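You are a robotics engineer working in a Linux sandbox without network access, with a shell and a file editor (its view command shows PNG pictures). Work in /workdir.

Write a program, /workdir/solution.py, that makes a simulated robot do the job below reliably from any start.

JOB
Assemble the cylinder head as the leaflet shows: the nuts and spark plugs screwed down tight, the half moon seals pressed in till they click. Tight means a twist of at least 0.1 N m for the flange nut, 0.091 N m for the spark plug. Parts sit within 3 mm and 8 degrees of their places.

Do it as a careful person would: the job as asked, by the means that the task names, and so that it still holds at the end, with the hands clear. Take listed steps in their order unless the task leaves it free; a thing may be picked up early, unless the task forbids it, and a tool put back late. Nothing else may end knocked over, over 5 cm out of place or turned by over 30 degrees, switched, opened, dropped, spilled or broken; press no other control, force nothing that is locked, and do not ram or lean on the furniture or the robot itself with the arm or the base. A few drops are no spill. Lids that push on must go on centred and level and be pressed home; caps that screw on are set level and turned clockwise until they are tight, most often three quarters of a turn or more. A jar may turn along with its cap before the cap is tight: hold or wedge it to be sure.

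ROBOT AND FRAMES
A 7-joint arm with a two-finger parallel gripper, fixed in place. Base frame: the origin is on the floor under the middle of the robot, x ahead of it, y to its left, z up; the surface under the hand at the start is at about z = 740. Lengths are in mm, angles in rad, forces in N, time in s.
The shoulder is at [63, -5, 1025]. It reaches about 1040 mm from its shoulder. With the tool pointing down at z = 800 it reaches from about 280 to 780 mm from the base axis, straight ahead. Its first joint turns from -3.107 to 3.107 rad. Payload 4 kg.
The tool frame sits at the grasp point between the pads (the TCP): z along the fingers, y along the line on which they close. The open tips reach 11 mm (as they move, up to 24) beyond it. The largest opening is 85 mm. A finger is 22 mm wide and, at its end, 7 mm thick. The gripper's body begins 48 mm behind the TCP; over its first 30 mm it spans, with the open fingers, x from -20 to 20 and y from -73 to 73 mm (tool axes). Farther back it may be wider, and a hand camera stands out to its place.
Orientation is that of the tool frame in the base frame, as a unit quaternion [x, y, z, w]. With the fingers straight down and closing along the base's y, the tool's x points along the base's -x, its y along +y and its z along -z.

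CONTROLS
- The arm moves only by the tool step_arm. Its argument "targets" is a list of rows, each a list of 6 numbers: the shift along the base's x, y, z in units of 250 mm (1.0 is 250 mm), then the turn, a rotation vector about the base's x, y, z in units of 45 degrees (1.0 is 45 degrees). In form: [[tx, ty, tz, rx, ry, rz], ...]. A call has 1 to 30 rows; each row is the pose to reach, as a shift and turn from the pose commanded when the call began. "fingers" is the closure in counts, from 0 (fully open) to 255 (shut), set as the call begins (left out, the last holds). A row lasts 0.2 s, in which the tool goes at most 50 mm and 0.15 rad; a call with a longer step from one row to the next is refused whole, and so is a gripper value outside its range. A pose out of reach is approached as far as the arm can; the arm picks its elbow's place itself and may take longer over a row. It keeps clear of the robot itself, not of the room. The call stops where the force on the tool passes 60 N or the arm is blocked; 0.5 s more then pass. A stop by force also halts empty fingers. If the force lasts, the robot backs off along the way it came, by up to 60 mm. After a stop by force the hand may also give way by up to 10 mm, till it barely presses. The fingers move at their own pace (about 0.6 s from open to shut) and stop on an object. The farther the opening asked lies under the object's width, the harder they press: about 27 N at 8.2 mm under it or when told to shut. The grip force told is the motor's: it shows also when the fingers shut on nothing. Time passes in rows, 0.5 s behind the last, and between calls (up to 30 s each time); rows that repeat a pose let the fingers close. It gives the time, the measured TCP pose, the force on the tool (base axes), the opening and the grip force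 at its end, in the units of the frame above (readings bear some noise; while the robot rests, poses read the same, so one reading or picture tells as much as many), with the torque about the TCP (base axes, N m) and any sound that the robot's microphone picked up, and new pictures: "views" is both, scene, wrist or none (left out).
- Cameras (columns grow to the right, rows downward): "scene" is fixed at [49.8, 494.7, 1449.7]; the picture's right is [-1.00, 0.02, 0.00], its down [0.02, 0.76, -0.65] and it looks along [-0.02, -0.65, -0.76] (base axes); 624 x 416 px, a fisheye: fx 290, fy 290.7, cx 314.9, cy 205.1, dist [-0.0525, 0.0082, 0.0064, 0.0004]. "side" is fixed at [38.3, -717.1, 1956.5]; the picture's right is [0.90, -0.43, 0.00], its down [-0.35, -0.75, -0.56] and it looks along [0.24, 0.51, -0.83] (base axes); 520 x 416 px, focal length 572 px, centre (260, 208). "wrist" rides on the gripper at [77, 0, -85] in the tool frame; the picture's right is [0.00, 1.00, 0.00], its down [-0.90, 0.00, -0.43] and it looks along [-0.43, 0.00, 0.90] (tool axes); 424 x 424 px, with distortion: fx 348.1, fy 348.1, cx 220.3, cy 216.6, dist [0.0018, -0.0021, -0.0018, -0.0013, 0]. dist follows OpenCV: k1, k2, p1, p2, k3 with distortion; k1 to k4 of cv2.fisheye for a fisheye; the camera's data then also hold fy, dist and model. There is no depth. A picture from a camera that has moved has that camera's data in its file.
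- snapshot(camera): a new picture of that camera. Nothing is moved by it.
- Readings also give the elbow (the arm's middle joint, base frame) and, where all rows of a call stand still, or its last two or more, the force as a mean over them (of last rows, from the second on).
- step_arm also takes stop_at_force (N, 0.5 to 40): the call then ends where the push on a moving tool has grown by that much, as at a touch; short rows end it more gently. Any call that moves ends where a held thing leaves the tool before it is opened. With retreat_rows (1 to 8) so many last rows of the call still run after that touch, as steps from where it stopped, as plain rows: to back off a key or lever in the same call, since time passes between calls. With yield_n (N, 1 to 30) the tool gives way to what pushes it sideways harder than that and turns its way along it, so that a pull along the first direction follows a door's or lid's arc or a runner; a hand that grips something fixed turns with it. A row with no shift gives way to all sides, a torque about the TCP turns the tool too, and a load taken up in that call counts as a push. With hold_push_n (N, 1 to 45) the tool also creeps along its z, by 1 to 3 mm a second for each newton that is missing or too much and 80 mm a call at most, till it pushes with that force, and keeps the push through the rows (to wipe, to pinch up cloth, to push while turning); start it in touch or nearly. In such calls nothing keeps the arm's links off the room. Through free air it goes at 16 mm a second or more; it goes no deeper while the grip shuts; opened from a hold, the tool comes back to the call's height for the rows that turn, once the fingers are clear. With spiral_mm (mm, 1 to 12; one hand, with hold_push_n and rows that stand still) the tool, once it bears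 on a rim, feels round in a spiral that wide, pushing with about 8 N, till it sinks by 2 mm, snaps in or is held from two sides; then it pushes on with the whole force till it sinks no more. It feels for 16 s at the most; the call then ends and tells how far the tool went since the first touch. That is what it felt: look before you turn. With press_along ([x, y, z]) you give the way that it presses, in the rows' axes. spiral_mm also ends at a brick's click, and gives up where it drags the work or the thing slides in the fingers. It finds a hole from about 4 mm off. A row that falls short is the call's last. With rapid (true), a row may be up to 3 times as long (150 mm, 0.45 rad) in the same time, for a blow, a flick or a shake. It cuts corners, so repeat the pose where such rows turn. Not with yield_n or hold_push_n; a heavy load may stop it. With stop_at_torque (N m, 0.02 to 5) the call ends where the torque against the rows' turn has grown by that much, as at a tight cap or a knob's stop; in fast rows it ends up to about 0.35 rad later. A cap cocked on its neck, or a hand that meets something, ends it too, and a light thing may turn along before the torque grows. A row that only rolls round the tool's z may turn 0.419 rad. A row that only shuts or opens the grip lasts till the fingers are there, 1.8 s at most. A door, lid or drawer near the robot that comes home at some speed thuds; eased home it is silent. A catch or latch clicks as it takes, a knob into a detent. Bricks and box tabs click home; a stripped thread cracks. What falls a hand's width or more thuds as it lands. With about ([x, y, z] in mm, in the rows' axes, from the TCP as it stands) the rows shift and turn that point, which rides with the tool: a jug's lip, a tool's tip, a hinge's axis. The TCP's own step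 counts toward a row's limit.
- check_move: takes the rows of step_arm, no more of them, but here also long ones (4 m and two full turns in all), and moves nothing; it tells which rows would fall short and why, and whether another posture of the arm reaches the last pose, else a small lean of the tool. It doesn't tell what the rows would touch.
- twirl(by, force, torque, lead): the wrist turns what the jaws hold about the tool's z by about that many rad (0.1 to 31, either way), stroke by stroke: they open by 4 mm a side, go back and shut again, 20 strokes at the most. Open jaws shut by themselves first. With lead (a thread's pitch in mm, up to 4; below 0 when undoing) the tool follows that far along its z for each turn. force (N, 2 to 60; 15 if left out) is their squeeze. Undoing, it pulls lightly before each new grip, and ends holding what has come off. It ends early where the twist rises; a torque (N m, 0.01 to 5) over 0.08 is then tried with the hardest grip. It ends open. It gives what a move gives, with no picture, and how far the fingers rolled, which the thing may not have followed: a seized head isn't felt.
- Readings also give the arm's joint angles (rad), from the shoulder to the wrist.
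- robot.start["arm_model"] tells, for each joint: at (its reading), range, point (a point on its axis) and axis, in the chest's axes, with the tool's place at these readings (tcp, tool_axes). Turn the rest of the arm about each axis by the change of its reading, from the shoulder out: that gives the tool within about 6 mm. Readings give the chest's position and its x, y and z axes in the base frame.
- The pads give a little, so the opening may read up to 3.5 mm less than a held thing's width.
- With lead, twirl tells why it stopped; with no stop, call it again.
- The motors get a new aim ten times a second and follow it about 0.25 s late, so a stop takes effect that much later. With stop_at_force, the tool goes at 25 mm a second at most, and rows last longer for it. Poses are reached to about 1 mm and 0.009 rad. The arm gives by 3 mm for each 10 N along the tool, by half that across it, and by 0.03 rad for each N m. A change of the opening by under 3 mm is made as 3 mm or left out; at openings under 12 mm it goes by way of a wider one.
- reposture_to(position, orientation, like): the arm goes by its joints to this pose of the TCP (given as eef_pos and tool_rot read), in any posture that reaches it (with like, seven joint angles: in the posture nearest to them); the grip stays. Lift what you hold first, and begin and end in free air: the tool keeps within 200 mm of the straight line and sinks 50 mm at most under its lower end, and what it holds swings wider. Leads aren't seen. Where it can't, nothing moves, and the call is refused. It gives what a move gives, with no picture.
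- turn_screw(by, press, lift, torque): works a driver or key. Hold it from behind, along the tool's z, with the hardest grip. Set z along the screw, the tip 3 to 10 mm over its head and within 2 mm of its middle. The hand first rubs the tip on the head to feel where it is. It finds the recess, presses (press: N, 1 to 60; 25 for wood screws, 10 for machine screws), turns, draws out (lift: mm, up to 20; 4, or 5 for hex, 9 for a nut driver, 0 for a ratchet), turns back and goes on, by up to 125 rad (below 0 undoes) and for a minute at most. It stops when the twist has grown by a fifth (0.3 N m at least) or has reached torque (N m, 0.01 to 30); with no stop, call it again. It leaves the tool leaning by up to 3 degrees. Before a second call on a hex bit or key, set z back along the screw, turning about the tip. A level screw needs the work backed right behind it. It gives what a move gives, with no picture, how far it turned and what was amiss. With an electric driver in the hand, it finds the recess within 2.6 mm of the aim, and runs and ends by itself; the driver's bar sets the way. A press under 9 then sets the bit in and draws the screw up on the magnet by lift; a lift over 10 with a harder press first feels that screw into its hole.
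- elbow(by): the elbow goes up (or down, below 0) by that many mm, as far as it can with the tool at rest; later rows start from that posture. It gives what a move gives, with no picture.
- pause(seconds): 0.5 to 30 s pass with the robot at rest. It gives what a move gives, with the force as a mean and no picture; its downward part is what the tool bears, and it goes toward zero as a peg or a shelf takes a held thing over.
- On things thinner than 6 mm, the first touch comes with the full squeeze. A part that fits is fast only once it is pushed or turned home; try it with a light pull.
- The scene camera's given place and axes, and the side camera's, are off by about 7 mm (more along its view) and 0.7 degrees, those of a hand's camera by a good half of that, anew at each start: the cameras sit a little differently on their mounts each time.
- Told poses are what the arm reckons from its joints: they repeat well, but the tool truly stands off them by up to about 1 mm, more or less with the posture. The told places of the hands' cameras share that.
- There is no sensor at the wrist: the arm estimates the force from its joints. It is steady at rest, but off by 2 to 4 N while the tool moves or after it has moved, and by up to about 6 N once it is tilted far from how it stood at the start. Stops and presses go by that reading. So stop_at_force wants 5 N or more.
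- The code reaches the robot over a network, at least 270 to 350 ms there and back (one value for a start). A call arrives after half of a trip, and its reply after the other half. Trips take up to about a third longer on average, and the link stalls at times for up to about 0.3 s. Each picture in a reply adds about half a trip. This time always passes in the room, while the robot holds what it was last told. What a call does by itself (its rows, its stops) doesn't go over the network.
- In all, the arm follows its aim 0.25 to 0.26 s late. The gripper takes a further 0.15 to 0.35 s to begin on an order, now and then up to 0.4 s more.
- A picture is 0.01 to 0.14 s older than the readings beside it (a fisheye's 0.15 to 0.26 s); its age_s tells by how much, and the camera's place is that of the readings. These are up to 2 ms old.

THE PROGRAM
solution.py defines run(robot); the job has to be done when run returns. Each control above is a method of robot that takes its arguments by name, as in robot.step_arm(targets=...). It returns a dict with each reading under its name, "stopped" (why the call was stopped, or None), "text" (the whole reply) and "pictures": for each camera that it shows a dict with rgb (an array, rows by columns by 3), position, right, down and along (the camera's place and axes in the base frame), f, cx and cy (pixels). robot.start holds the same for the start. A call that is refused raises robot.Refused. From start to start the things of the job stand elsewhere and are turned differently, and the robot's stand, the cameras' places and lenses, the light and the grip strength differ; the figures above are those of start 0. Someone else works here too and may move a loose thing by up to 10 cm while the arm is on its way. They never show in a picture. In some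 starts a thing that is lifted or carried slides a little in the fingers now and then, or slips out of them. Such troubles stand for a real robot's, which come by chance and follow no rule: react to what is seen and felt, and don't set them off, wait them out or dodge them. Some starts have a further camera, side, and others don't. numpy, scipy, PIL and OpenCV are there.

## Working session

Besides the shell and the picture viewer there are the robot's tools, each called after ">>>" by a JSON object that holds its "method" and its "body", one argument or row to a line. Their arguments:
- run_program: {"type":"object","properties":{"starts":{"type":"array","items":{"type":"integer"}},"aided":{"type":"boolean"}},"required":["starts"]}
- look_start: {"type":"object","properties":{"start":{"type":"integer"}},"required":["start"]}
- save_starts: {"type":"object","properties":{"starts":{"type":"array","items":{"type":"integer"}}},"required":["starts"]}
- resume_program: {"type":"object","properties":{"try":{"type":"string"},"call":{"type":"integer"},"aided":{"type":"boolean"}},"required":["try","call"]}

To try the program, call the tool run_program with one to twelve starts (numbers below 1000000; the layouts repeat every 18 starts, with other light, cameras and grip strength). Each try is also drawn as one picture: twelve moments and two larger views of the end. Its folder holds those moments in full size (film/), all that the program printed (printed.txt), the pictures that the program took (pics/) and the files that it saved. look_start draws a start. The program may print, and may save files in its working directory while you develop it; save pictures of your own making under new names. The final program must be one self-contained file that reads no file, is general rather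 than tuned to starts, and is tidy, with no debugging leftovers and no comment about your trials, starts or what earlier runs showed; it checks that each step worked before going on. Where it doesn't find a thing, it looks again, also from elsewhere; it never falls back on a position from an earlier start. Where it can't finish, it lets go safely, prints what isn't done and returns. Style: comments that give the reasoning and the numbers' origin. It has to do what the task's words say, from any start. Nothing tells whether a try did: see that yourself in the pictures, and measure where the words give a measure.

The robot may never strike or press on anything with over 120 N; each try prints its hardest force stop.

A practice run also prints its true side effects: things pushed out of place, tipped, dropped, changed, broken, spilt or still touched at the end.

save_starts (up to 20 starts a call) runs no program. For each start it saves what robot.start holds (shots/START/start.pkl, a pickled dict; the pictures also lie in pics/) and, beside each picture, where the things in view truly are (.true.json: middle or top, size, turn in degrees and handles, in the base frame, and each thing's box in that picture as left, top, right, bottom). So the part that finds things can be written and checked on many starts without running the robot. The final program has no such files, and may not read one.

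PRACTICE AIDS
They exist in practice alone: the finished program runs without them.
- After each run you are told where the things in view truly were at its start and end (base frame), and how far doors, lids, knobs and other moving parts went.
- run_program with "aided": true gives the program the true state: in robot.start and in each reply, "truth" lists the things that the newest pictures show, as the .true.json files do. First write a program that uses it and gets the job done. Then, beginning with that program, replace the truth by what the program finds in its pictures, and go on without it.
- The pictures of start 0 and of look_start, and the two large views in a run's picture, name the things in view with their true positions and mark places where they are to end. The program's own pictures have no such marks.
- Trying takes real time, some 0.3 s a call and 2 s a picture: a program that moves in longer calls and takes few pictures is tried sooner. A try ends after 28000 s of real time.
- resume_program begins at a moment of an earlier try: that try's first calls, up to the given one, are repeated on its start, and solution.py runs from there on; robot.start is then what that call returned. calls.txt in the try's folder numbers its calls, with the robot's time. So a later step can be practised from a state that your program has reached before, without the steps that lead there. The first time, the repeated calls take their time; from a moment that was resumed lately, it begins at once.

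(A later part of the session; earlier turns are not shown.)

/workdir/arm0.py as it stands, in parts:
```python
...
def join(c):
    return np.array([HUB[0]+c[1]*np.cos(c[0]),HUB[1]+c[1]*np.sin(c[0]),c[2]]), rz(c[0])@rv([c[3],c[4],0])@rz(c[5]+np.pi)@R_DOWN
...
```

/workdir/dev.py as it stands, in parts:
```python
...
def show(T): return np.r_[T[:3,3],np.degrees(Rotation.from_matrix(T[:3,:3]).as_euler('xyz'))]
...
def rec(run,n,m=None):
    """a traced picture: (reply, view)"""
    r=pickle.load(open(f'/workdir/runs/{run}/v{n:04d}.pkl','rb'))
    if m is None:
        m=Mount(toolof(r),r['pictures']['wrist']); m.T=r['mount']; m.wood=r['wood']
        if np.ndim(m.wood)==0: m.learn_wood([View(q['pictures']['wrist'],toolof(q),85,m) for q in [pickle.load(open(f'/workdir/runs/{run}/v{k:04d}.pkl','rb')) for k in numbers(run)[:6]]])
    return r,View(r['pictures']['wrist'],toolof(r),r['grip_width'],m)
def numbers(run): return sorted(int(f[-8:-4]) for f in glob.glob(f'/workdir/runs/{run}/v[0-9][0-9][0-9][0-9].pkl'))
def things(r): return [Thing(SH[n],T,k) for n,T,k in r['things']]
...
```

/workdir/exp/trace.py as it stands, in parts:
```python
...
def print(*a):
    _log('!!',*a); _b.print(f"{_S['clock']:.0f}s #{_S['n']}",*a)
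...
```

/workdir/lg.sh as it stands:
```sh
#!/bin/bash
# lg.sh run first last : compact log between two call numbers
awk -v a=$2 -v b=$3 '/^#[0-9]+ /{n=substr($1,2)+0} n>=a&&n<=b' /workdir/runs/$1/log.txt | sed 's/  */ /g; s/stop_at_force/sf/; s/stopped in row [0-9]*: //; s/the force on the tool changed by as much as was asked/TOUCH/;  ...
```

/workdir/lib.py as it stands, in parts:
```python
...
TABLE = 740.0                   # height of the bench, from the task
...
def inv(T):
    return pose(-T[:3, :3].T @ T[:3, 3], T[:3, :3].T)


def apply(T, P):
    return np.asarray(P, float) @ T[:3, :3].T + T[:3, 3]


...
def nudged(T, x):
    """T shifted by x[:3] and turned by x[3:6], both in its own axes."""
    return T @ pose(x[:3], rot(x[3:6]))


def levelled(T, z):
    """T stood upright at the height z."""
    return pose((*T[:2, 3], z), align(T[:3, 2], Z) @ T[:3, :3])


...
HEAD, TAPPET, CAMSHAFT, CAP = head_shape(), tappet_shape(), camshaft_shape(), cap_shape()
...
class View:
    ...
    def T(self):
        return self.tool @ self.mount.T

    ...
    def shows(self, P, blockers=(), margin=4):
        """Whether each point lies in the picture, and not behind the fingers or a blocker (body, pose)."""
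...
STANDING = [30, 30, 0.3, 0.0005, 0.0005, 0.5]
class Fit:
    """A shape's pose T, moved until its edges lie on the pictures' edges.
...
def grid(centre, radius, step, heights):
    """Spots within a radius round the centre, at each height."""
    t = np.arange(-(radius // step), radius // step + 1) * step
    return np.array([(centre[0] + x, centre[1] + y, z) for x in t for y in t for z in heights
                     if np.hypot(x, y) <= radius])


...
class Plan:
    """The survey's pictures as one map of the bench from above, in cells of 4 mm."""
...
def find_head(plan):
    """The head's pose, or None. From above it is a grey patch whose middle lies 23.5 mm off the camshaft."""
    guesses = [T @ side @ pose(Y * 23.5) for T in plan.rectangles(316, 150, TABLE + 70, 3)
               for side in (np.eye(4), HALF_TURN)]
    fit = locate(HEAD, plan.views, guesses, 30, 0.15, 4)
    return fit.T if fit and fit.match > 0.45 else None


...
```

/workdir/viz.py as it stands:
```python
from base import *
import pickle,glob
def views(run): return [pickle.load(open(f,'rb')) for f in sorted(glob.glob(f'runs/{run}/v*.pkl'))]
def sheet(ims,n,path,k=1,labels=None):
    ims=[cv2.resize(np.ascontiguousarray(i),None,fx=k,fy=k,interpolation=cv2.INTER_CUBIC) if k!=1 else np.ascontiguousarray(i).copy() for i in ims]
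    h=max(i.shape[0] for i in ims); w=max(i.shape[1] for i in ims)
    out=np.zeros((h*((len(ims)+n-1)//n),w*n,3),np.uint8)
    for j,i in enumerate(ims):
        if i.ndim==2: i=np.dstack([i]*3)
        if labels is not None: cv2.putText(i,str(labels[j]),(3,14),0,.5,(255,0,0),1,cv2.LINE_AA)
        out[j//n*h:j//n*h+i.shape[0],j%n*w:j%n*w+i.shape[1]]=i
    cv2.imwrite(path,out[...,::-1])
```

```bash
cd /workdir && ./lg.sh 014_start7 1800 1822 220; ./lg.sh 014_start7 1612 1660 200 | grep -v "look_from_above\|measure_head\|fit_head" | head -60
```

```text
#1800 8617s go<look<find 21 [210.5 -221.5 89.9] F [0.3 2.7 0.7] w 85.0 PIC
 review: was half moon seal [605.4 112.2 747.6 18.4 0.1 33.] m0.65 TRUE d=[-1.4 -0.2 1.4] yaw 33.0 tilt 22 
 now half moon seal [604.4 112.3 749.4 23.2 -0.1 33.] m0.75 TRUE d=[-0.4 -0.3 -0.4] yaw 33.0 tilt 22
 direct: None
 restaging: (array([-11.3, -0. , 28.3, 180. , -31.9, 0.]), np.float64(44.8), np.float64(3.0442531533226616), array([1.63, -0.56, 38.72]))
#1801 8623s go<reach_for<pick 8 {'fingers': 121} [183.9 -206. 55.2] F [1.3 2.8 1.7] w 45.1 PIC
 fit reach_for half moon seal n1 d=[0.1 -0.3 -0.1 -0. -0.5 0.] m0.75 seen130
#1802 8626s reach_for<pick 9 {'sf': 8} [210.8 -220.9 19.9] F [0.6 2.3 0.7] w 45.1 
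#1803 8627s jaws<pick 1 {'fingers': 187} [211.4 -221.8 19.4] F [0.5 2. 3.4] w 27.3 PIC
#1804 8629s jaws<pick 1 {'fingers': 121} [210.4 -220.9 19.5] F [0.8 2.2 1.8] w 44.8
!! Trying again: the jaws did not shut on the half moon seal as they should.
#1805 8630s recover 2 [193.7 -210.6 43.9] F [1.8 3.5 1.9] w 44.8 
#1806 8634s go<look<find 13 [211.7 -221.5 90.1] F [1.5 3.5 -0.1] w 84.7 PIC
#1807 8639s go<look<find 21 [216. -208.4 91.4] F [1.3 2.2 0.8] w 84.7 PIC
 review: was half moon seal [604.4 112.3 749.4 23.2 -0.1 33.] m0.75 TRUE d=[-0.4 1.7 -0.4] yaw 31.0 tilt 22 
 now half moon seal [604.1 113.3 749.4 22.3 0.4 30.9] m0.74 TRUE d=[-0.1 0.7 -0.4] yaw 31.0 tilt 22
 direct: None
 restaging: (array([10.4, -0. , 27.9, -180. , -24.4, -180.]), np.float64(44.8), np.float64(2.4011116000815282), array([1.52, 0.42, 38.47]))
#1808 8648s go<reach_for<pick 24 {'fingers': 121} [205.6 -194.3 153.2] F [2.3 1.2 1.5] w 44.8 
#1809 8652s go<reach_for<pick 20 {'fingers': 121} [188.5 -210.3 56.7] F [0.5 3.1 1.9] w 44.8 PIC
 fit reach_for half moon seal n1 d=[0.9 0.2 -0.4 -0.3 -0.7 0.1] m0.80 seen122
#1810 8655s reach_for<pick 9 {'sf': 8} [211.7 -220.2 18.5] F [-0. 3.1 1.6] w 44.8 
#1811 8658s jaws<pick 1 {'fingers': 187} [212.5 -221.9 17.7] F [0.7 0.3 2.1] w 29.7 PIC
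#1812 8659s jaws<pick 1 {'fingers': 121} [211.5 -220.9 18.5] F [1.8 1.9 0.4] w 44.4
!! Trying again: the jaws did not shut on the half moon seal as they should.
#1813 8660s recover 3 [197.3 -214.1 44.3] F [0.6 4. -2.] w 44.4 
#1814 8666s go<look<find 25 [209.3 -195.1 163.5] F [2.4 3.8 0.4] w 84.7 
#1815 8671s go<look<find 19 [217.8 -207.9 90.2] F [1.3 3. 0.6] w 84.7 PIC
#1816 8676s go<look<find 21 [212.4 -221.2 91.5] F [2.1 3.3 0.9] w 84.7 PIC
 review: was half moon seal [604.1 113.3 749.4 22.3 0.4 30.9] m0.74 TRUE d=[-0.1 0.7 -0.4] yaw 31.0 tilt 12 
 now half moon seal [604.2 113.9 748.7 12.3 0.5 30.9] m0.73 TRUE d=[-0.2 0.1 0.3] yaw 31.0 tilt 12
 direct: None
 restaging: (array([-4.1, 0. , 24.5, 180. , -0.5, -0.]), np.float64(44.8), np.float64(0.9571278667601337), array([1.36, 0. , 33.26]))
#1817 8681s go<reach_for<pick 6 {'fingers': 121} [204.3 -220.9 55.4] F [1. 3.3 1.4] w 44.8 PIC
 fit reach_for half moon seal n1 d=[-0. 0.1 -0.1 -0.1 -0.1 0.1] m0.81 seen122
#1818 8684s reach_for<pick 9 {'sf': 8} [212.9 -216.5 11.5] F [1.2 3.1 2.2] w 44.8 
#1819 8685s jaws<pick 1 {'fingers': 187} [213.1 -216.4 10.1] F [0.9 3.2 2.3] w 33.2 PIC
 in_hand: [-0.7 -0.1 -0. -1.4 1.1 0.9] m0.78 TRUE d=[-0.1 0.1 0.3] yaw 30.0 tilt 11
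#1820 8687s pick 3 [213.5 -216.9 40.9] F [-0.3 3.2 1.3] w 33.2 
 putting_down: [463.5 125.1 782.4 180. 0. 17.2]
#1821 8691s go<put_down 16 [238.9 -74.3 43.2] F [-0. 2.2 0.6] w 33.2 
#1822 8694s put_down 9 {'sf': 7} [239.8 -74.6 19.] F [2.5 4.6 2.3] w 33.6 TOUCH
 scan: tappet [391.9 192.6 763.2 89.5 -0. 101.5] m0.49 TRUE d=[24.1 3.4 -2.2] yaw -89.0 tilt 0
 seek: tappet [391.9 192.6 763.2 89.5 -0. 101.5] m0.49 TRUE d=[24.1 3.4 -2.2] yaw -89.0 tilt 0
#1616 7347s go<look<find 21 [187.1 20.7 193.7] F [1.5 3.4 0.6] w 85.0 
#1617 7351s go<look<find 14 [335.1 -0.4 99.1] F [2.3 2.5 1.2] w 85.0 PIC
#1618 7355s go<look<find 13 [318.5 -17.3 102.5] F [-1. 2.5 2.8] w 85.0 PIC
 puzzle_out: [391.94 192.61 763.16] tappet [416.1 195.3 760.4 0.2 0.1 0.9] m0.71 TRUE d=[-0.1 0.7 0.6] yaw -89.0 tilt 0
 review: was tappet [391.9 192.6 763.2 89.5 -0. 101.5] m1.49 TRUE d=[24.1 3.4 -2.2] yaw -89.0 tilt 0 
 now tappet [416.2 195.3 761. -0. 0. 0.5] m0.70 TRUE d=[-0.2 0.7 -0.] yaw -89.0 tilt 0
 direct: None
 restaging: None
!! Trying again: a tappet lies where the hand can't get at it.
#1619 7386s recover 3 [318.9 -16.8 132.8] F [1.6 1.2 -0.7] w 85.0 
#1620 7388s go<look<find 3 [246.9 -9. 99.7] F [2.4 2.4 0.4] w 85.0 PIC
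#1621 7391s go<look<find 13 [223.1 -14.5 96.5] F [2.7 1.1 -0.] w 85.0 PIC
 review: was tappet [392.6 120.9 760.4 -0.3 0.4 37.8] m0.72 TRUE d=[-0.6 0.1 0.6] yaw -77.0 tilt 0 
 now tappet [392.8 121.2 761. 0. 0. 48.1] m0.70 TRUE d=[-0.8 -0.2 -0.] yaw -77.0 tilt 0
 direct: (array([0. , -0. , 26.9, 180. , 0. , -30.]), 38)
#1622 7399s go<reach_for<pick 16 {'fingers': 141} [244.3 -3.3 69.4] F [1.4 1.8 1.9] w 37.4 PIC
 fit reach_for tappet n1 d=[0. 0.5 -0. 0.2 0.2 -3.1] m0.66 seen87
#1623 7402s reach_for<pick 10 {'sf': 8} [243. -3.2 25.] F [1.8 1.7 1.3] w 37.4 
#1624 7404s jaws<pick 1 {'fingers': 207} [243.1 -3.4 24.3] F [2.4 2.3 2.3] w 28.0 PIC
 in_hand: [-0.1 0.1 -0.2 0.3 0.3 0.] m0.72 TRUE d=[-1. 0.2 -0.] yaw -77.0 tilt 1
#1625 7405s pick 3 [242.8 -3.2 54.5] F [0.9 1.5 -1.] w 28.0 
#1626 7411s go<carry_to<set_in 22 [46.8 -0.3 159.6] F [0.5 3.2 1.4] w 28.0 PIC
 in_hand: [-0.4 0.1 -0.2 0.6 -0.9 0.] m0.80 TRUE d=[-0.3 -0. -0.3] yaw -178.0 tilt 1
#1627 7413s set_in 6 [47.8 0. 96.3] F [0.5 1.8 -0.] w 28.0 
#1628 7416s set_in 8 {'sf': 6} [46.7 -0. 76.6] F [2.5 1.7 2.1] w 28.0 TOUCH
#1629 7417s jaws<release<fasten 1 {'fingers': 141} [46.7 0.1 77.7] F [2.4 1.6 1.8] w 38.5
#1630 7419s release<fasten 4 [46.4 -0.2 123.] F [1.6 4.1 0.9] w 38.5 
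 examine: tappet [0.1 -0.1 0. -0. -0.2 -0.] TRUE d=[-0.7 0. -0.2] yaw -178.0 tilt 0
#1633 7429s go<look<find 11 [318.9 -40.2 99.6] F [0.3 1.7 0.9] w 85.0 PIC
#1634 7433s go<look<find 13 [294.4 -46.4 96.5] F [1.5 1.8 0.8] w 85.0 PIC
 review: was tappet [416.1 195.5 760.7 0.1 -0.3 36.5] m0.45 TRUE d=[-0.1 0.5 0.3] yaw -89.0 tilt 0 
 now None
#1635 7438s go<look<search_near 14 [326.2 -106.8 225.5] F [1.2 2.2 0.2] w 85.0 PIC
#1636 7443s go<look<search_near 17 [370.9 8.7 226.4] F [1.4 2.4 1.] w 85.0 PIC
 seek: None
 seek: None
 mark_change: tappet [413.2 -101.5 820. 0. 0. 0.] m0.25 TRUE d=[-2.2 26.5 -7.] yaw -178.0 tilt 0
#1641 7463s go<look<find 15 [18.6 -5.4 158.8] F [1.4 1.1 0.8] w 85.0 PIC
#1642 7466s go<look<find 13 [39.7 -10.7 156.] F [0.4 1.3 -0.1] w 85.0 PIC
 puzzle_out: [413.19 -101.48 820.] tappet [410.3 -81.1 809.4 -28.4 1.5 -2.9] m0.45 TRUE d=[0.7 6.1 3.6] yaw -178.0 tilt 0
 review: was tappet [413.2 -101.5 820. 0. 0. 0.] m1.25 TRUE d=[-2.2 26.5 -7.] yaw -178.0 tilt 0 
 now tappet [410.3 -81.1 809.4 -28.4 1.5 -2.9] m0.45 TRUE d=[0.7 6.1 3.6] yaw -178.0 tilt 0
 direct: None
 restaging: None
!! Trying again: a tappet lies where the hand can't get at it.
#1643 7498s recover 3 [44.5 -14. 185.5] F [0.2 1. 0.2] w 85.0 
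#1644 7501s go<look<find 11 [318.7 -41.6 99.8] F [1.9 0.7 3.1] w 85.0 PIC
#1645 7505s go<look<find 13 [294.5 -46.8 97.2] F [0.4 1.3 0.] w 85.0 PIC
 review: was tappet [416.2 195.3 761. -0. 0. 0.5] m0.37 TRUE d=[-0.2 0.7 -0.] yaw -89.0 tilt 0 
 now tappet [416. 195.6 761. 0. 0. -36.] m0.51 TRUE d=[0. 0.4 -0.] yaw -89.0 tilt 0
 direct: (array([0. , 0. , 26.9, 180. , 0. , -0.]), 38)
#1646 7508s go<reach_for<pick 5 {'fingers': 141} [314.9 -34.9 69.9] F [1.1 2.6 0.5] w 38.5 PIC
 fit reach_for tappet n1 d=[-0.2 -0.2 -0.1 -0. 0.1 -2.9] m0.70 seen84
#1647 7511s reach_for<pick 9 {'sf': 8} [314.4 -35.4 24.6] F [2. 1.2 1.3] w 38.5 
#1648 7513s jaws<pick 1 {'fingers': 207} [314.4 -35.6 23.9] F [2. 1.2 0.9] w 27.6 PIC
 in_hand: [-0.2 0.1 0.2 0.1 0. 0.] m0.71 TRUE d=[-0.7 -0.2 -0.] yaw -89.0 tilt 0
#1649 7514s pick 3 [314.9 -35.5 53.6] F [0.9 1.2 -0.2] w 27.6 
#1650 7518s go<carry_to<set_in 16 [102.4 -0.7 159.7] F [1.7 0.8 0.6] w 27.6 PIC
```

```bash
cd /workdir && cat > exp/t18.py <<'E'
import sys; sys.path.insert(0,'/workdir')
from dev import *
for run in sys.argv[1:]:
    ns=numbers(run); R={}
    r0,v0=rec(run,ns[-1]); m=v0.mount; m0=m.T.copy()
    por=[];mh=[];hv=[]
    for n in ns:
        if n>420: break
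        r,v=rec(run,n,m)
        if r['tag'].startswith('look_from_above<portray<survey'): por.append(v)
        elif 'measure_head' in r['tag'] and not r['held']: mh.append((v,things(r),r))
    H=mh[0][1][0].T; th=[t for t in mh[0][2]['truth'] if t['name']=='cylinder head'][0]
    def bundle(views,bl=()):
        m.T=m0.copy(); f=Fit(HEAD,H,views,STANDING,(5,3,2,2,2),bl,calibrate=True)
        return f'{show(inv(m.told)@m.T).round(2)} head d {(np.array(th["centre"])-apply(f.T,[0,-23.5,62.5])).round(1)} m{f.match:.2f}'
    print(run,len(mh))
    print('  4 portraits',bundle(por))
    sh=[(s.body,H@T) for s,T in __import__("lib").STEPS]
    print('  +8 (tappets)',bundle(por+[v for v,_,_ in mh[:8]],sh[:4]))
    print('  +all       ',bundle(por+[v for v,_,_ in mh[:36]],sh[:4]+sh[5:]))
E
(python exp/t18.py 014_start1 014_start6 014_start2 > tmp/o1.txt &  python exp/t18.py 014_start4 013_start3 014_start16 > tmp/o2.txt; wait); cat tmp/o1.txt tmp/o2.txt
```

```text
014_start1 30
  4 portraits [ 1.58  2.    5.59  0.35  0.42 -0.11] head d [-1.7 -1.7  1. ] m0.56
  +8 (tappets) [ 1.56  2.16  5.57  0.35  0.64 -0.4 ] head d [-0.7 -1.2  0.7] m0.66
  +all        [ 1.56  2.58  5.44  0.38  0.66 -0.43] head d [-0.6 -1.2  0.7] m0.63
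014_start6 32
  4 portraits [-5.03  0.89 -0.51  0.12  0.09 -0.17] head d [-0.  -0.6  0.1] m0.65
  +8 (tappets) [-4.8   0.77 -0.35  0.14  0.07 -0.07] head d [ 0.  -0.5  0.1] m0.64
  +all        [-5.02  1.01 -0.57  0.16  0.13 -0.07] head d [-0.  -0.4  0.2] m0.60
014_start2 30
  4 portraits [-3.96  0.26 -4.55  0.06 -0.25 -0.  ] head d [0.3 0.5 0.5] m0.77
  +8 (tappets) [-3.84 -0.06 -4.58  0.02 -0.27  0.06] head d [0.2 0.6 0.4] m0.74
  +all        [-3.7   0.15 -4.63  0.04 -0.3   0.09] head d [0.3 0.7 0.4] m0.69
014_start4 12
  4 portraits [-2.42  3.59  1.23 -0.2   0.23 -0.12] head d [0.5 0.1 0.4] m0.65
  +8 (tappets) [-2.11  3.3   1.26 -0.25  0.19  0.  ] head d [0.5 0.1 0.4] m0.65
  +all        [-2.11  3.33  1.19 -0.25  0.2  -0.  ] head d [0.5 0.1 0.4] m0.65
013_start3 32
  4 portraits [ 1.22 -2.25  2.27  0.26 -0.23  0.18] head d [-0.8  0.7  0.5] m0.67
  +8 (tappets) [ 1.62 -2.4   2.31  0.24 -0.3   0.29] head d [-0.7  0.8  0.5] m0.64
  +all        [ 1.63 -2.19  2.17  0.25 -0.3   0.34] head d [-0.6  0.9  0.5] m0.62
014_start16 14
  4 portraits [ 1.5  -1.31  1.83  0.06  0.04  0.46] head d [-0.4 -0.8  0.5] m0.72
  +8 (tappets) [ 1.3  -1.23  1.8   0.06  0.06  0.47] head d [-0.3 -0.7  0.4] m0.70
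  +all        [ 1.04 -1.05  1.74  0.09  0.11  0.49] head d [-0.2 -0.7  0.4] m0.69
```

```bash
cd /workdir && cat > exp/t18.py <<'E'
import sys; sys.path.insert(0,'/workdir')
from dev import *
import lib
for run in sys.argv[1:]:
    ns=numbers(run); R={}
    r0,v0=rec(run,ns[-1]); m=v0.mount; m0=m.T.copy()
    por=[];mh=[];sw=[]
    for n in ns:
        if n>300: break
        r,v=rec(run,n,m)
        if r['tag'].startswith('look_from_above<portray<survey'): por.append(v)
        elif r['tag'].startswith('look_from_above<sweep<survey'): sw.append(v)
        elif 'measure_head' in r['tag'] and not r['held']: mh.append((v,things(r),r))
    H=mh[0][1][0].T; th=[t for t in mh[0][2]['truth'] if t['name']=='cylinder head'][0]
    def rep(f): return f'{show(inv(m.told)@m.T).round(2)} head d {(np.array(th["centre"])-apply(f.T,[0,-23.5,62.5])).round(1)} yaw {show(f.T)[5]-th["yaw"]:.1f} m{f.match:.2f}'
    print(run,len(mh),'survey',show(inv(m.told)@m0).round(2))
    m.T=m.told; H0=find_head(Plan(sw[:6]))
    f=Fit(HEAD,levelled(H0,TABLE),por,STANDING,(10,7,5,3,2,2,2),calibrate=True); print('   pass 1',rep(f))
    for k in range(2):
        f=Fit(HEAD,f.T,por,STANDING,(7,5,3,2,2),calibrate=True); print('   again ',rep(f))
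    m1=m.T.copy(); T1=f.T
    far=[v for v in sw if v.shows(apply(f.T,HEAD.sharp[::5,:3])).mean()>0.4]
    f=Fit(HEAD,f.T,por+far,STANDING,(5,3,2,2,2),calibrate=True); print(f'   +far {len(far)}',rep(f))
    sh=[(s.body,H@T) for s,T in lib.STEPS]
    m.T=m1; f=Fit(HEAD,T1,por+[v for v,_,_ in mh[:24]],STANDING,(5,3,2,2,2),sh[:4]+sh[5:],calibrate=True); print('   +all  ',rep(f))
E
(python exp/t18.py 014_start1 014_start6 014_start2 014_start7 > tmp/o1.txt &  python exp/t18.py 014_start4 013_start3 014_start16 013_start4 > tmp/o2.txt; wait); cat tmp/o1.txt tmp/o2.txt
```

```text
014_start1 30 survey [1.1  2.3  5.54 0.41 0.39 0.02]
   pass 1 [1.28 2.2  5.57 0.36 0.3  0.03] head d [-2.4 -2.4  0.8] yaw -0.8 m0.58
   again  [ 1.71  2.26  5.44  0.37  0.63 -0.39] head d [-0.7 -1.1  0.8] yaw -0.3 m0.67
   again  [ 1.72  2.27  5.38  0.36  0.63 -0.39] head d [-0.7 -1.1  0.7] yaw -0.3 m0.67
   +far 2 [ 1.45  2.29  5.31  0.33  0.69 -0.48] head d [-0.7 -1.2  0.5] yaw -0.2 m0.69
   +all   [ 1.56  2.58  5.34  0.38  0.66 -0.42] head d [-0.6 -1.2  0.6] yaw -0.3 m0.63
014_start6 28 survey [-4.45  2.01 -0.44  0.2   0.22 -0.78]
   pass 1 [-4.91  0.74 -0.13  0.13  0.07 -0.12] head d [-0.1 -0.6  0.5] yaw -0.2 m0.65
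   again  [-4.88  0.69 -0.08  0.12  0.07 -0.12] head d [-0.  -0.5  0.6] yaw -0.3 m0.65
   again  [-4.86  0.64 -0.04  0.11  0.07 -0.11] head d [-0.  -0.5  0.6] yaw -0.3 m0.65
   +far 3 [-5.35  0.53  0.05  0.1   0.18 -0.12] head d [ 0.  -0.5  0.6] yaw -0.2 m0.65
   +all   [-5.07  0.64 -0.14  0.15  0.14 -0.07] head d [-0.  -0.4  0.6] yaw -0.3 m0.61
014_start2 30 survey [-3.92  0.59 -4.66  0.22 -0.31 -0.1 ]
   pass 1 [ 0.58 -0.64 -5.17  0.08 -0.22  0.01] head d [-3.2  3.5  0.5] yaw -0.2 m0.56
   again  [ 0.58 -0.65 -5.2   0.07 -0.22  0.01] head d [-3.2  3.5  0.4] yaw -0.2 m0.56
   again  [ 0.6  -0.68 -5.21  0.07 -0.22  0.02] head d [-3.2  3.5  0.4] yaw -0.2 m0.56
   +far 3 [ 1.14 -0.65 -5.    0.05 -0.34  0.25] head d [-3.1  3.6  0.4] yaw -0.5 m0.64
   +all   [ 0.48 -0.43 -5.55  0.05 -0.25  0.13] head d [-3.   3.6 -0.1] yaw -0.4 m0.57
014_start7 2 survey [ 3.13  0.29  5.17  0.02 -0.27 -0.01]
   pass 1 [ 3.18  0.6   5.07  0.19 -0.33 -0.09] head d [ 0.4 -0.3  0.5] yaw -0.3 m0.77
   again  [ 3.2   0.61  5.07  0.19 -0.33 -0.09] head d [ 0.4 -0.3  0.5] yaw -0.3 m0.77
   again  [ 3.21  0.64  5.07  0.2  -0.33 -0.09] head d [ 0.3 -0.3  0.5] yaw -0.3 m0.77
   +far 1 [ 3.09  0.71  5.05  0.2  -0.31 -0.11] head d [ 0.3 -0.3  0.5] yaw -0.3 m0.78
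   +all   [ 3.4   0.94  4.89  0.26 -0.35  0.01] head d [ 0.4 -0.3  0.6] yaw -0.4 m0.78
014_start4 12 survey [-2.28  1.59  0.72 -0.32  0.45 -0.66]
   pass 1 [-2.13  1.68  0.7  -0.27  0.37 -0.67] head d [-1.1  1.5  0.4] yaw 0.6 m0.56
   again  [-2.4   3.57  1.31 -0.2   0.23 -0.11] head d [0.5 0.1 0.5] yaw 0.0 m0.65
   again  [-2.37  3.57  1.35 -0.19  0.23 -0.1 ] head d [0.5 0.1 0.6] yaw 0.0 m0.65
   +far 2 [-2.36  3.7   1.29 -0.17  0.24 -0.1 ] head d [0.4 0.1 0.6] yaw -0.0 m0.65
   +all   [-2.08  3.37  1.37 -0.23  0.19  0.01] head d [0.5 0.1 0.6] yaw -0.1 m0.65
013_start3 32 survey [ 1.48 -2.2   2.25  0.28 -0.35  0.25]
   pass 1 [ 1.22 -2.24  2.26  0.26 -0.24  0.17] head d [-0.8  0.7  0.5] yaw 0.4 m0.67
   again  [ 1.23 -2.25  2.27  0.26 -0.24  0.18] head d [-0.8  0.7  0.5] yaw 0.4 m0.67
   again  [ 1.23 -2.28  2.28  0.26 -0.24  0.18] head d [-0.7  0.7  0.5] yaw 0.4 m0.68
   +far 2 [ 1.39 -2.23  2.34  0.25 -0.26  0.27] head d [-0.8  0.8  0.5] yaw 0.3 m0.67
   +all   [ 1.52 -2.18  2.15  0.25 -0.28  0.32] head d [-0.6  0.9  0.5] yaw 0.3 m0.64
014_start16 14 survey [ 1.7  -1.5   1.89 -0.04 -0.08  0.43]
   pass 1 [ 1.5  -1.31  1.83  0.05  0.03  0.46] head d [-0.4 -0.8  0.5] yaw 0.1 m0.72
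   again  [ 1.5  -1.31  1.83  0.06  0.04  0.46] head d [-0.4 -0.8  0.5] yaw 0.1 m0.72
   again  [ 1.47 -1.32  1.83  0.05  0.04  0.46] head d [-0.4 -0.8  0.5] yaw 0.1 m0.72
   +far 3 [ 1.43 -1.38  1.8   0.04  0.03  0.45] head d [-0.5 -0.7  0.4] yaw 0.1 m0.72
   +all   [ 1.04 -1.05  1.74  0.09  0.11  0.49] head d [-0.2 -0.7  0.4] yaw 0.1 m0.69
013_start4 6 survey [-1.86  2.71  1.26 -0.35  0.37 -0.41]
   pass 1 [-1.41  1.57  0.78 -0.33  0.32 -0.61] head d [-1.1  1.8  0.4] yaw 0.6 m0.53
   again  [-1.93  3.99  1.49 -0.2   0.22 -0.08] head d [0.5 0.1 0.5] yaw -0.0 m0.65
   again  [-1.89  3.99  1.55 -0.19  0.21 -0.08] head d [0.5 0.1 0.5] yaw -0.0 m0.65
   +far 2 [-1.94  4.19  1.45 -0.16  0.23 -0.08] head d [0.4 0.1 0.5] yaw -0.0 m0.65
   +all   [-1.51  3.63  1.61 -0.24  0.15 -0.01] head d [0.5 0.2 0.6] yaw -0.1 m0.66
```

```bash
cd /workdir && cat > exp/t19.py <<'E'
import sys; sys.path.insert(0,'/workdir')
from dev import *
import lib
for run in sys.argv[1:]:
    ns=numbers(run); R={}
    r0,v0=rec(run,ns[-1]); m=v0.mount
    por=[];sw=[]
    for n in ns:
        if n>22: break
        r,v=rec(run,n,m)
        if 'portray<survey' in r['tag']: por.append(v); tr=r['truth']
        elif 'sweep<survey' in r['tag']: sw.append(v)
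    th=[t for t in tr if t['name']=='cylinder head'][0]
    m.T=m.told; H0=levelled(find_head(Plan(sw[:6])),TABLE); t=time.time(); out=[]
    for off in grid((0,0),6,4,[0]):
        m.T=nudged(m.told,[*off,0,0,0]); T=H0; ms=[]
        for k in range(3):
            f=Fit(HEAD,T,por,STANDING,(10,6,4,2),calibrate=True); T=f.T; ms.append(f.match)
        out.append((ms,m.T,T))
    ms,m.T,T=max(out,key=lambda o:o[0][-1])
    print(run,f'{time.time()-t:.0f}s',' '.join('/'.join(f'{100*k:.0f}' for k in o[0]) for o in out),show(inv(m.told)@m.T).round(1),(np.array(th["centre"])-apply(T,[0,-23.5,62.5])).round(1),flush=True)
E
export OMP_NUM_THREADS=1 OPENBLAS_NUM_THREADS=1; (python exp/t19.py 014_start{1,6,2,7} 013_start{1,2} > tmp/o1.txt &  python exp/t19.py 014_start{4,16} 013_start{3,4,6,16} > tmp/o2.txt; wait); cat tmp/o1.txt tmp/o2.txt
```

```text
014_start1 3s 47/58/67 46/50/56 31/58/67 49/57/67 58/67/67 58/67/67 68/67/67 67/67/67 46/58/67 [ 1.7  2.3  5.3  0.4  0.6 -0.4] [-0.7 -1.1  0.6]
014_start6 3s 65/65/65 65/65/65 57/65/65 62/65/65 65/65/65 58/65/65 44/65/65 43/40/49 45/49/48 [-4.9  0.6 -0.   0.1  0.1 -0.1] [-0.  -0.5  0.6]
014_start2 3s 77/77/77 77/77/77 76/77/77 66/77/77 56/64/77 49/48/55 33/55/61 49/59/77 40/49/49 [-3.9  0.2 -4.5  0.1 -0.3  0. ] [0.3 0.5 0.5]
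014_start7 3s 77/77/77 64/77/77 32/77/77 77/77/77 77/77/77 77/77/77 77/77/77 77/77/77 77/77/77 [ 3.2  0.6  5.1  0.2 -0.3 -0.1] [ 0.3 -0.3  0.5]
013_start1 3s 49/58/68 50/58/68 30/58/68 49/68/68 58/68/68 58/68/68 68/68/68 68/68/68 48/45/68 [ 1.1  2.   5.1  0.4  0.6 -0.4] [-0.6 -1.   0.7]
013_start2 3s 76/77/77 76/76/77 76/77/77 66/77/77 54/77/77 64/77/77 41/55/63 55/61/77 46/56/77 [-3.4  1.1 -3.9  0.  -0.2  0. ] [0.3 0.5 0.6]
014_start4 4s 42/42/51 54/65/65 55/65/65 49/51/65 50/65/65 65/65/65 47/49/55 55/65/65 45/65/65 [-2.3  3.4  1.8 -0.2  0.2 -0.1] [0.5 0.2 1.1]
014_start16 3s 72/72/72 72/72/72 53/53/60 72/72/72 72/72/72 55/55/72 72/72/72 72/72/72 55/55/72 [ 1.6 -1.5  2.3  0.1  0.   0.5] [-0.5 -0.7  1.1]
013_start3 4s 67/67/67 56/67/67 34/40/53 67/67/67 67/67/67 44/59/67 67/67/67 56/67/67 41/40/37 [ 1.5 -2.6  3.1  0.3 -0.3  0.3] [-0.8  0.8  1.4]
013_start4 3s 42/43/54 54/65/65 55/65/65 48/50/65 49/65/65 65/65/65 46/49/54 50/65/65 55/65/65 [-1.8  3.8  2.  -0.2  0.2 -0. ] [0.4 0.1 1. ]
013_start6 3s 65/65/65 65/65/65 57/65/65 65/65/65 65/65/65 57/65/65 44/65/65 49/49/48 49/49/48 [-3.9 -0.1 -1.1  0.1  0.1 -0.2] [-0.2 -0.5  0.3]
013_start16 3s 72/72/72 72/72/72 42/52/72 72/72/72 72/72/72 55/60/72 72/72/72 72/72/72 54/59/72 [ 0.6 -1.7  2.   0.1  0.   0.5] [-0.4 -0.7  0.7]
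```

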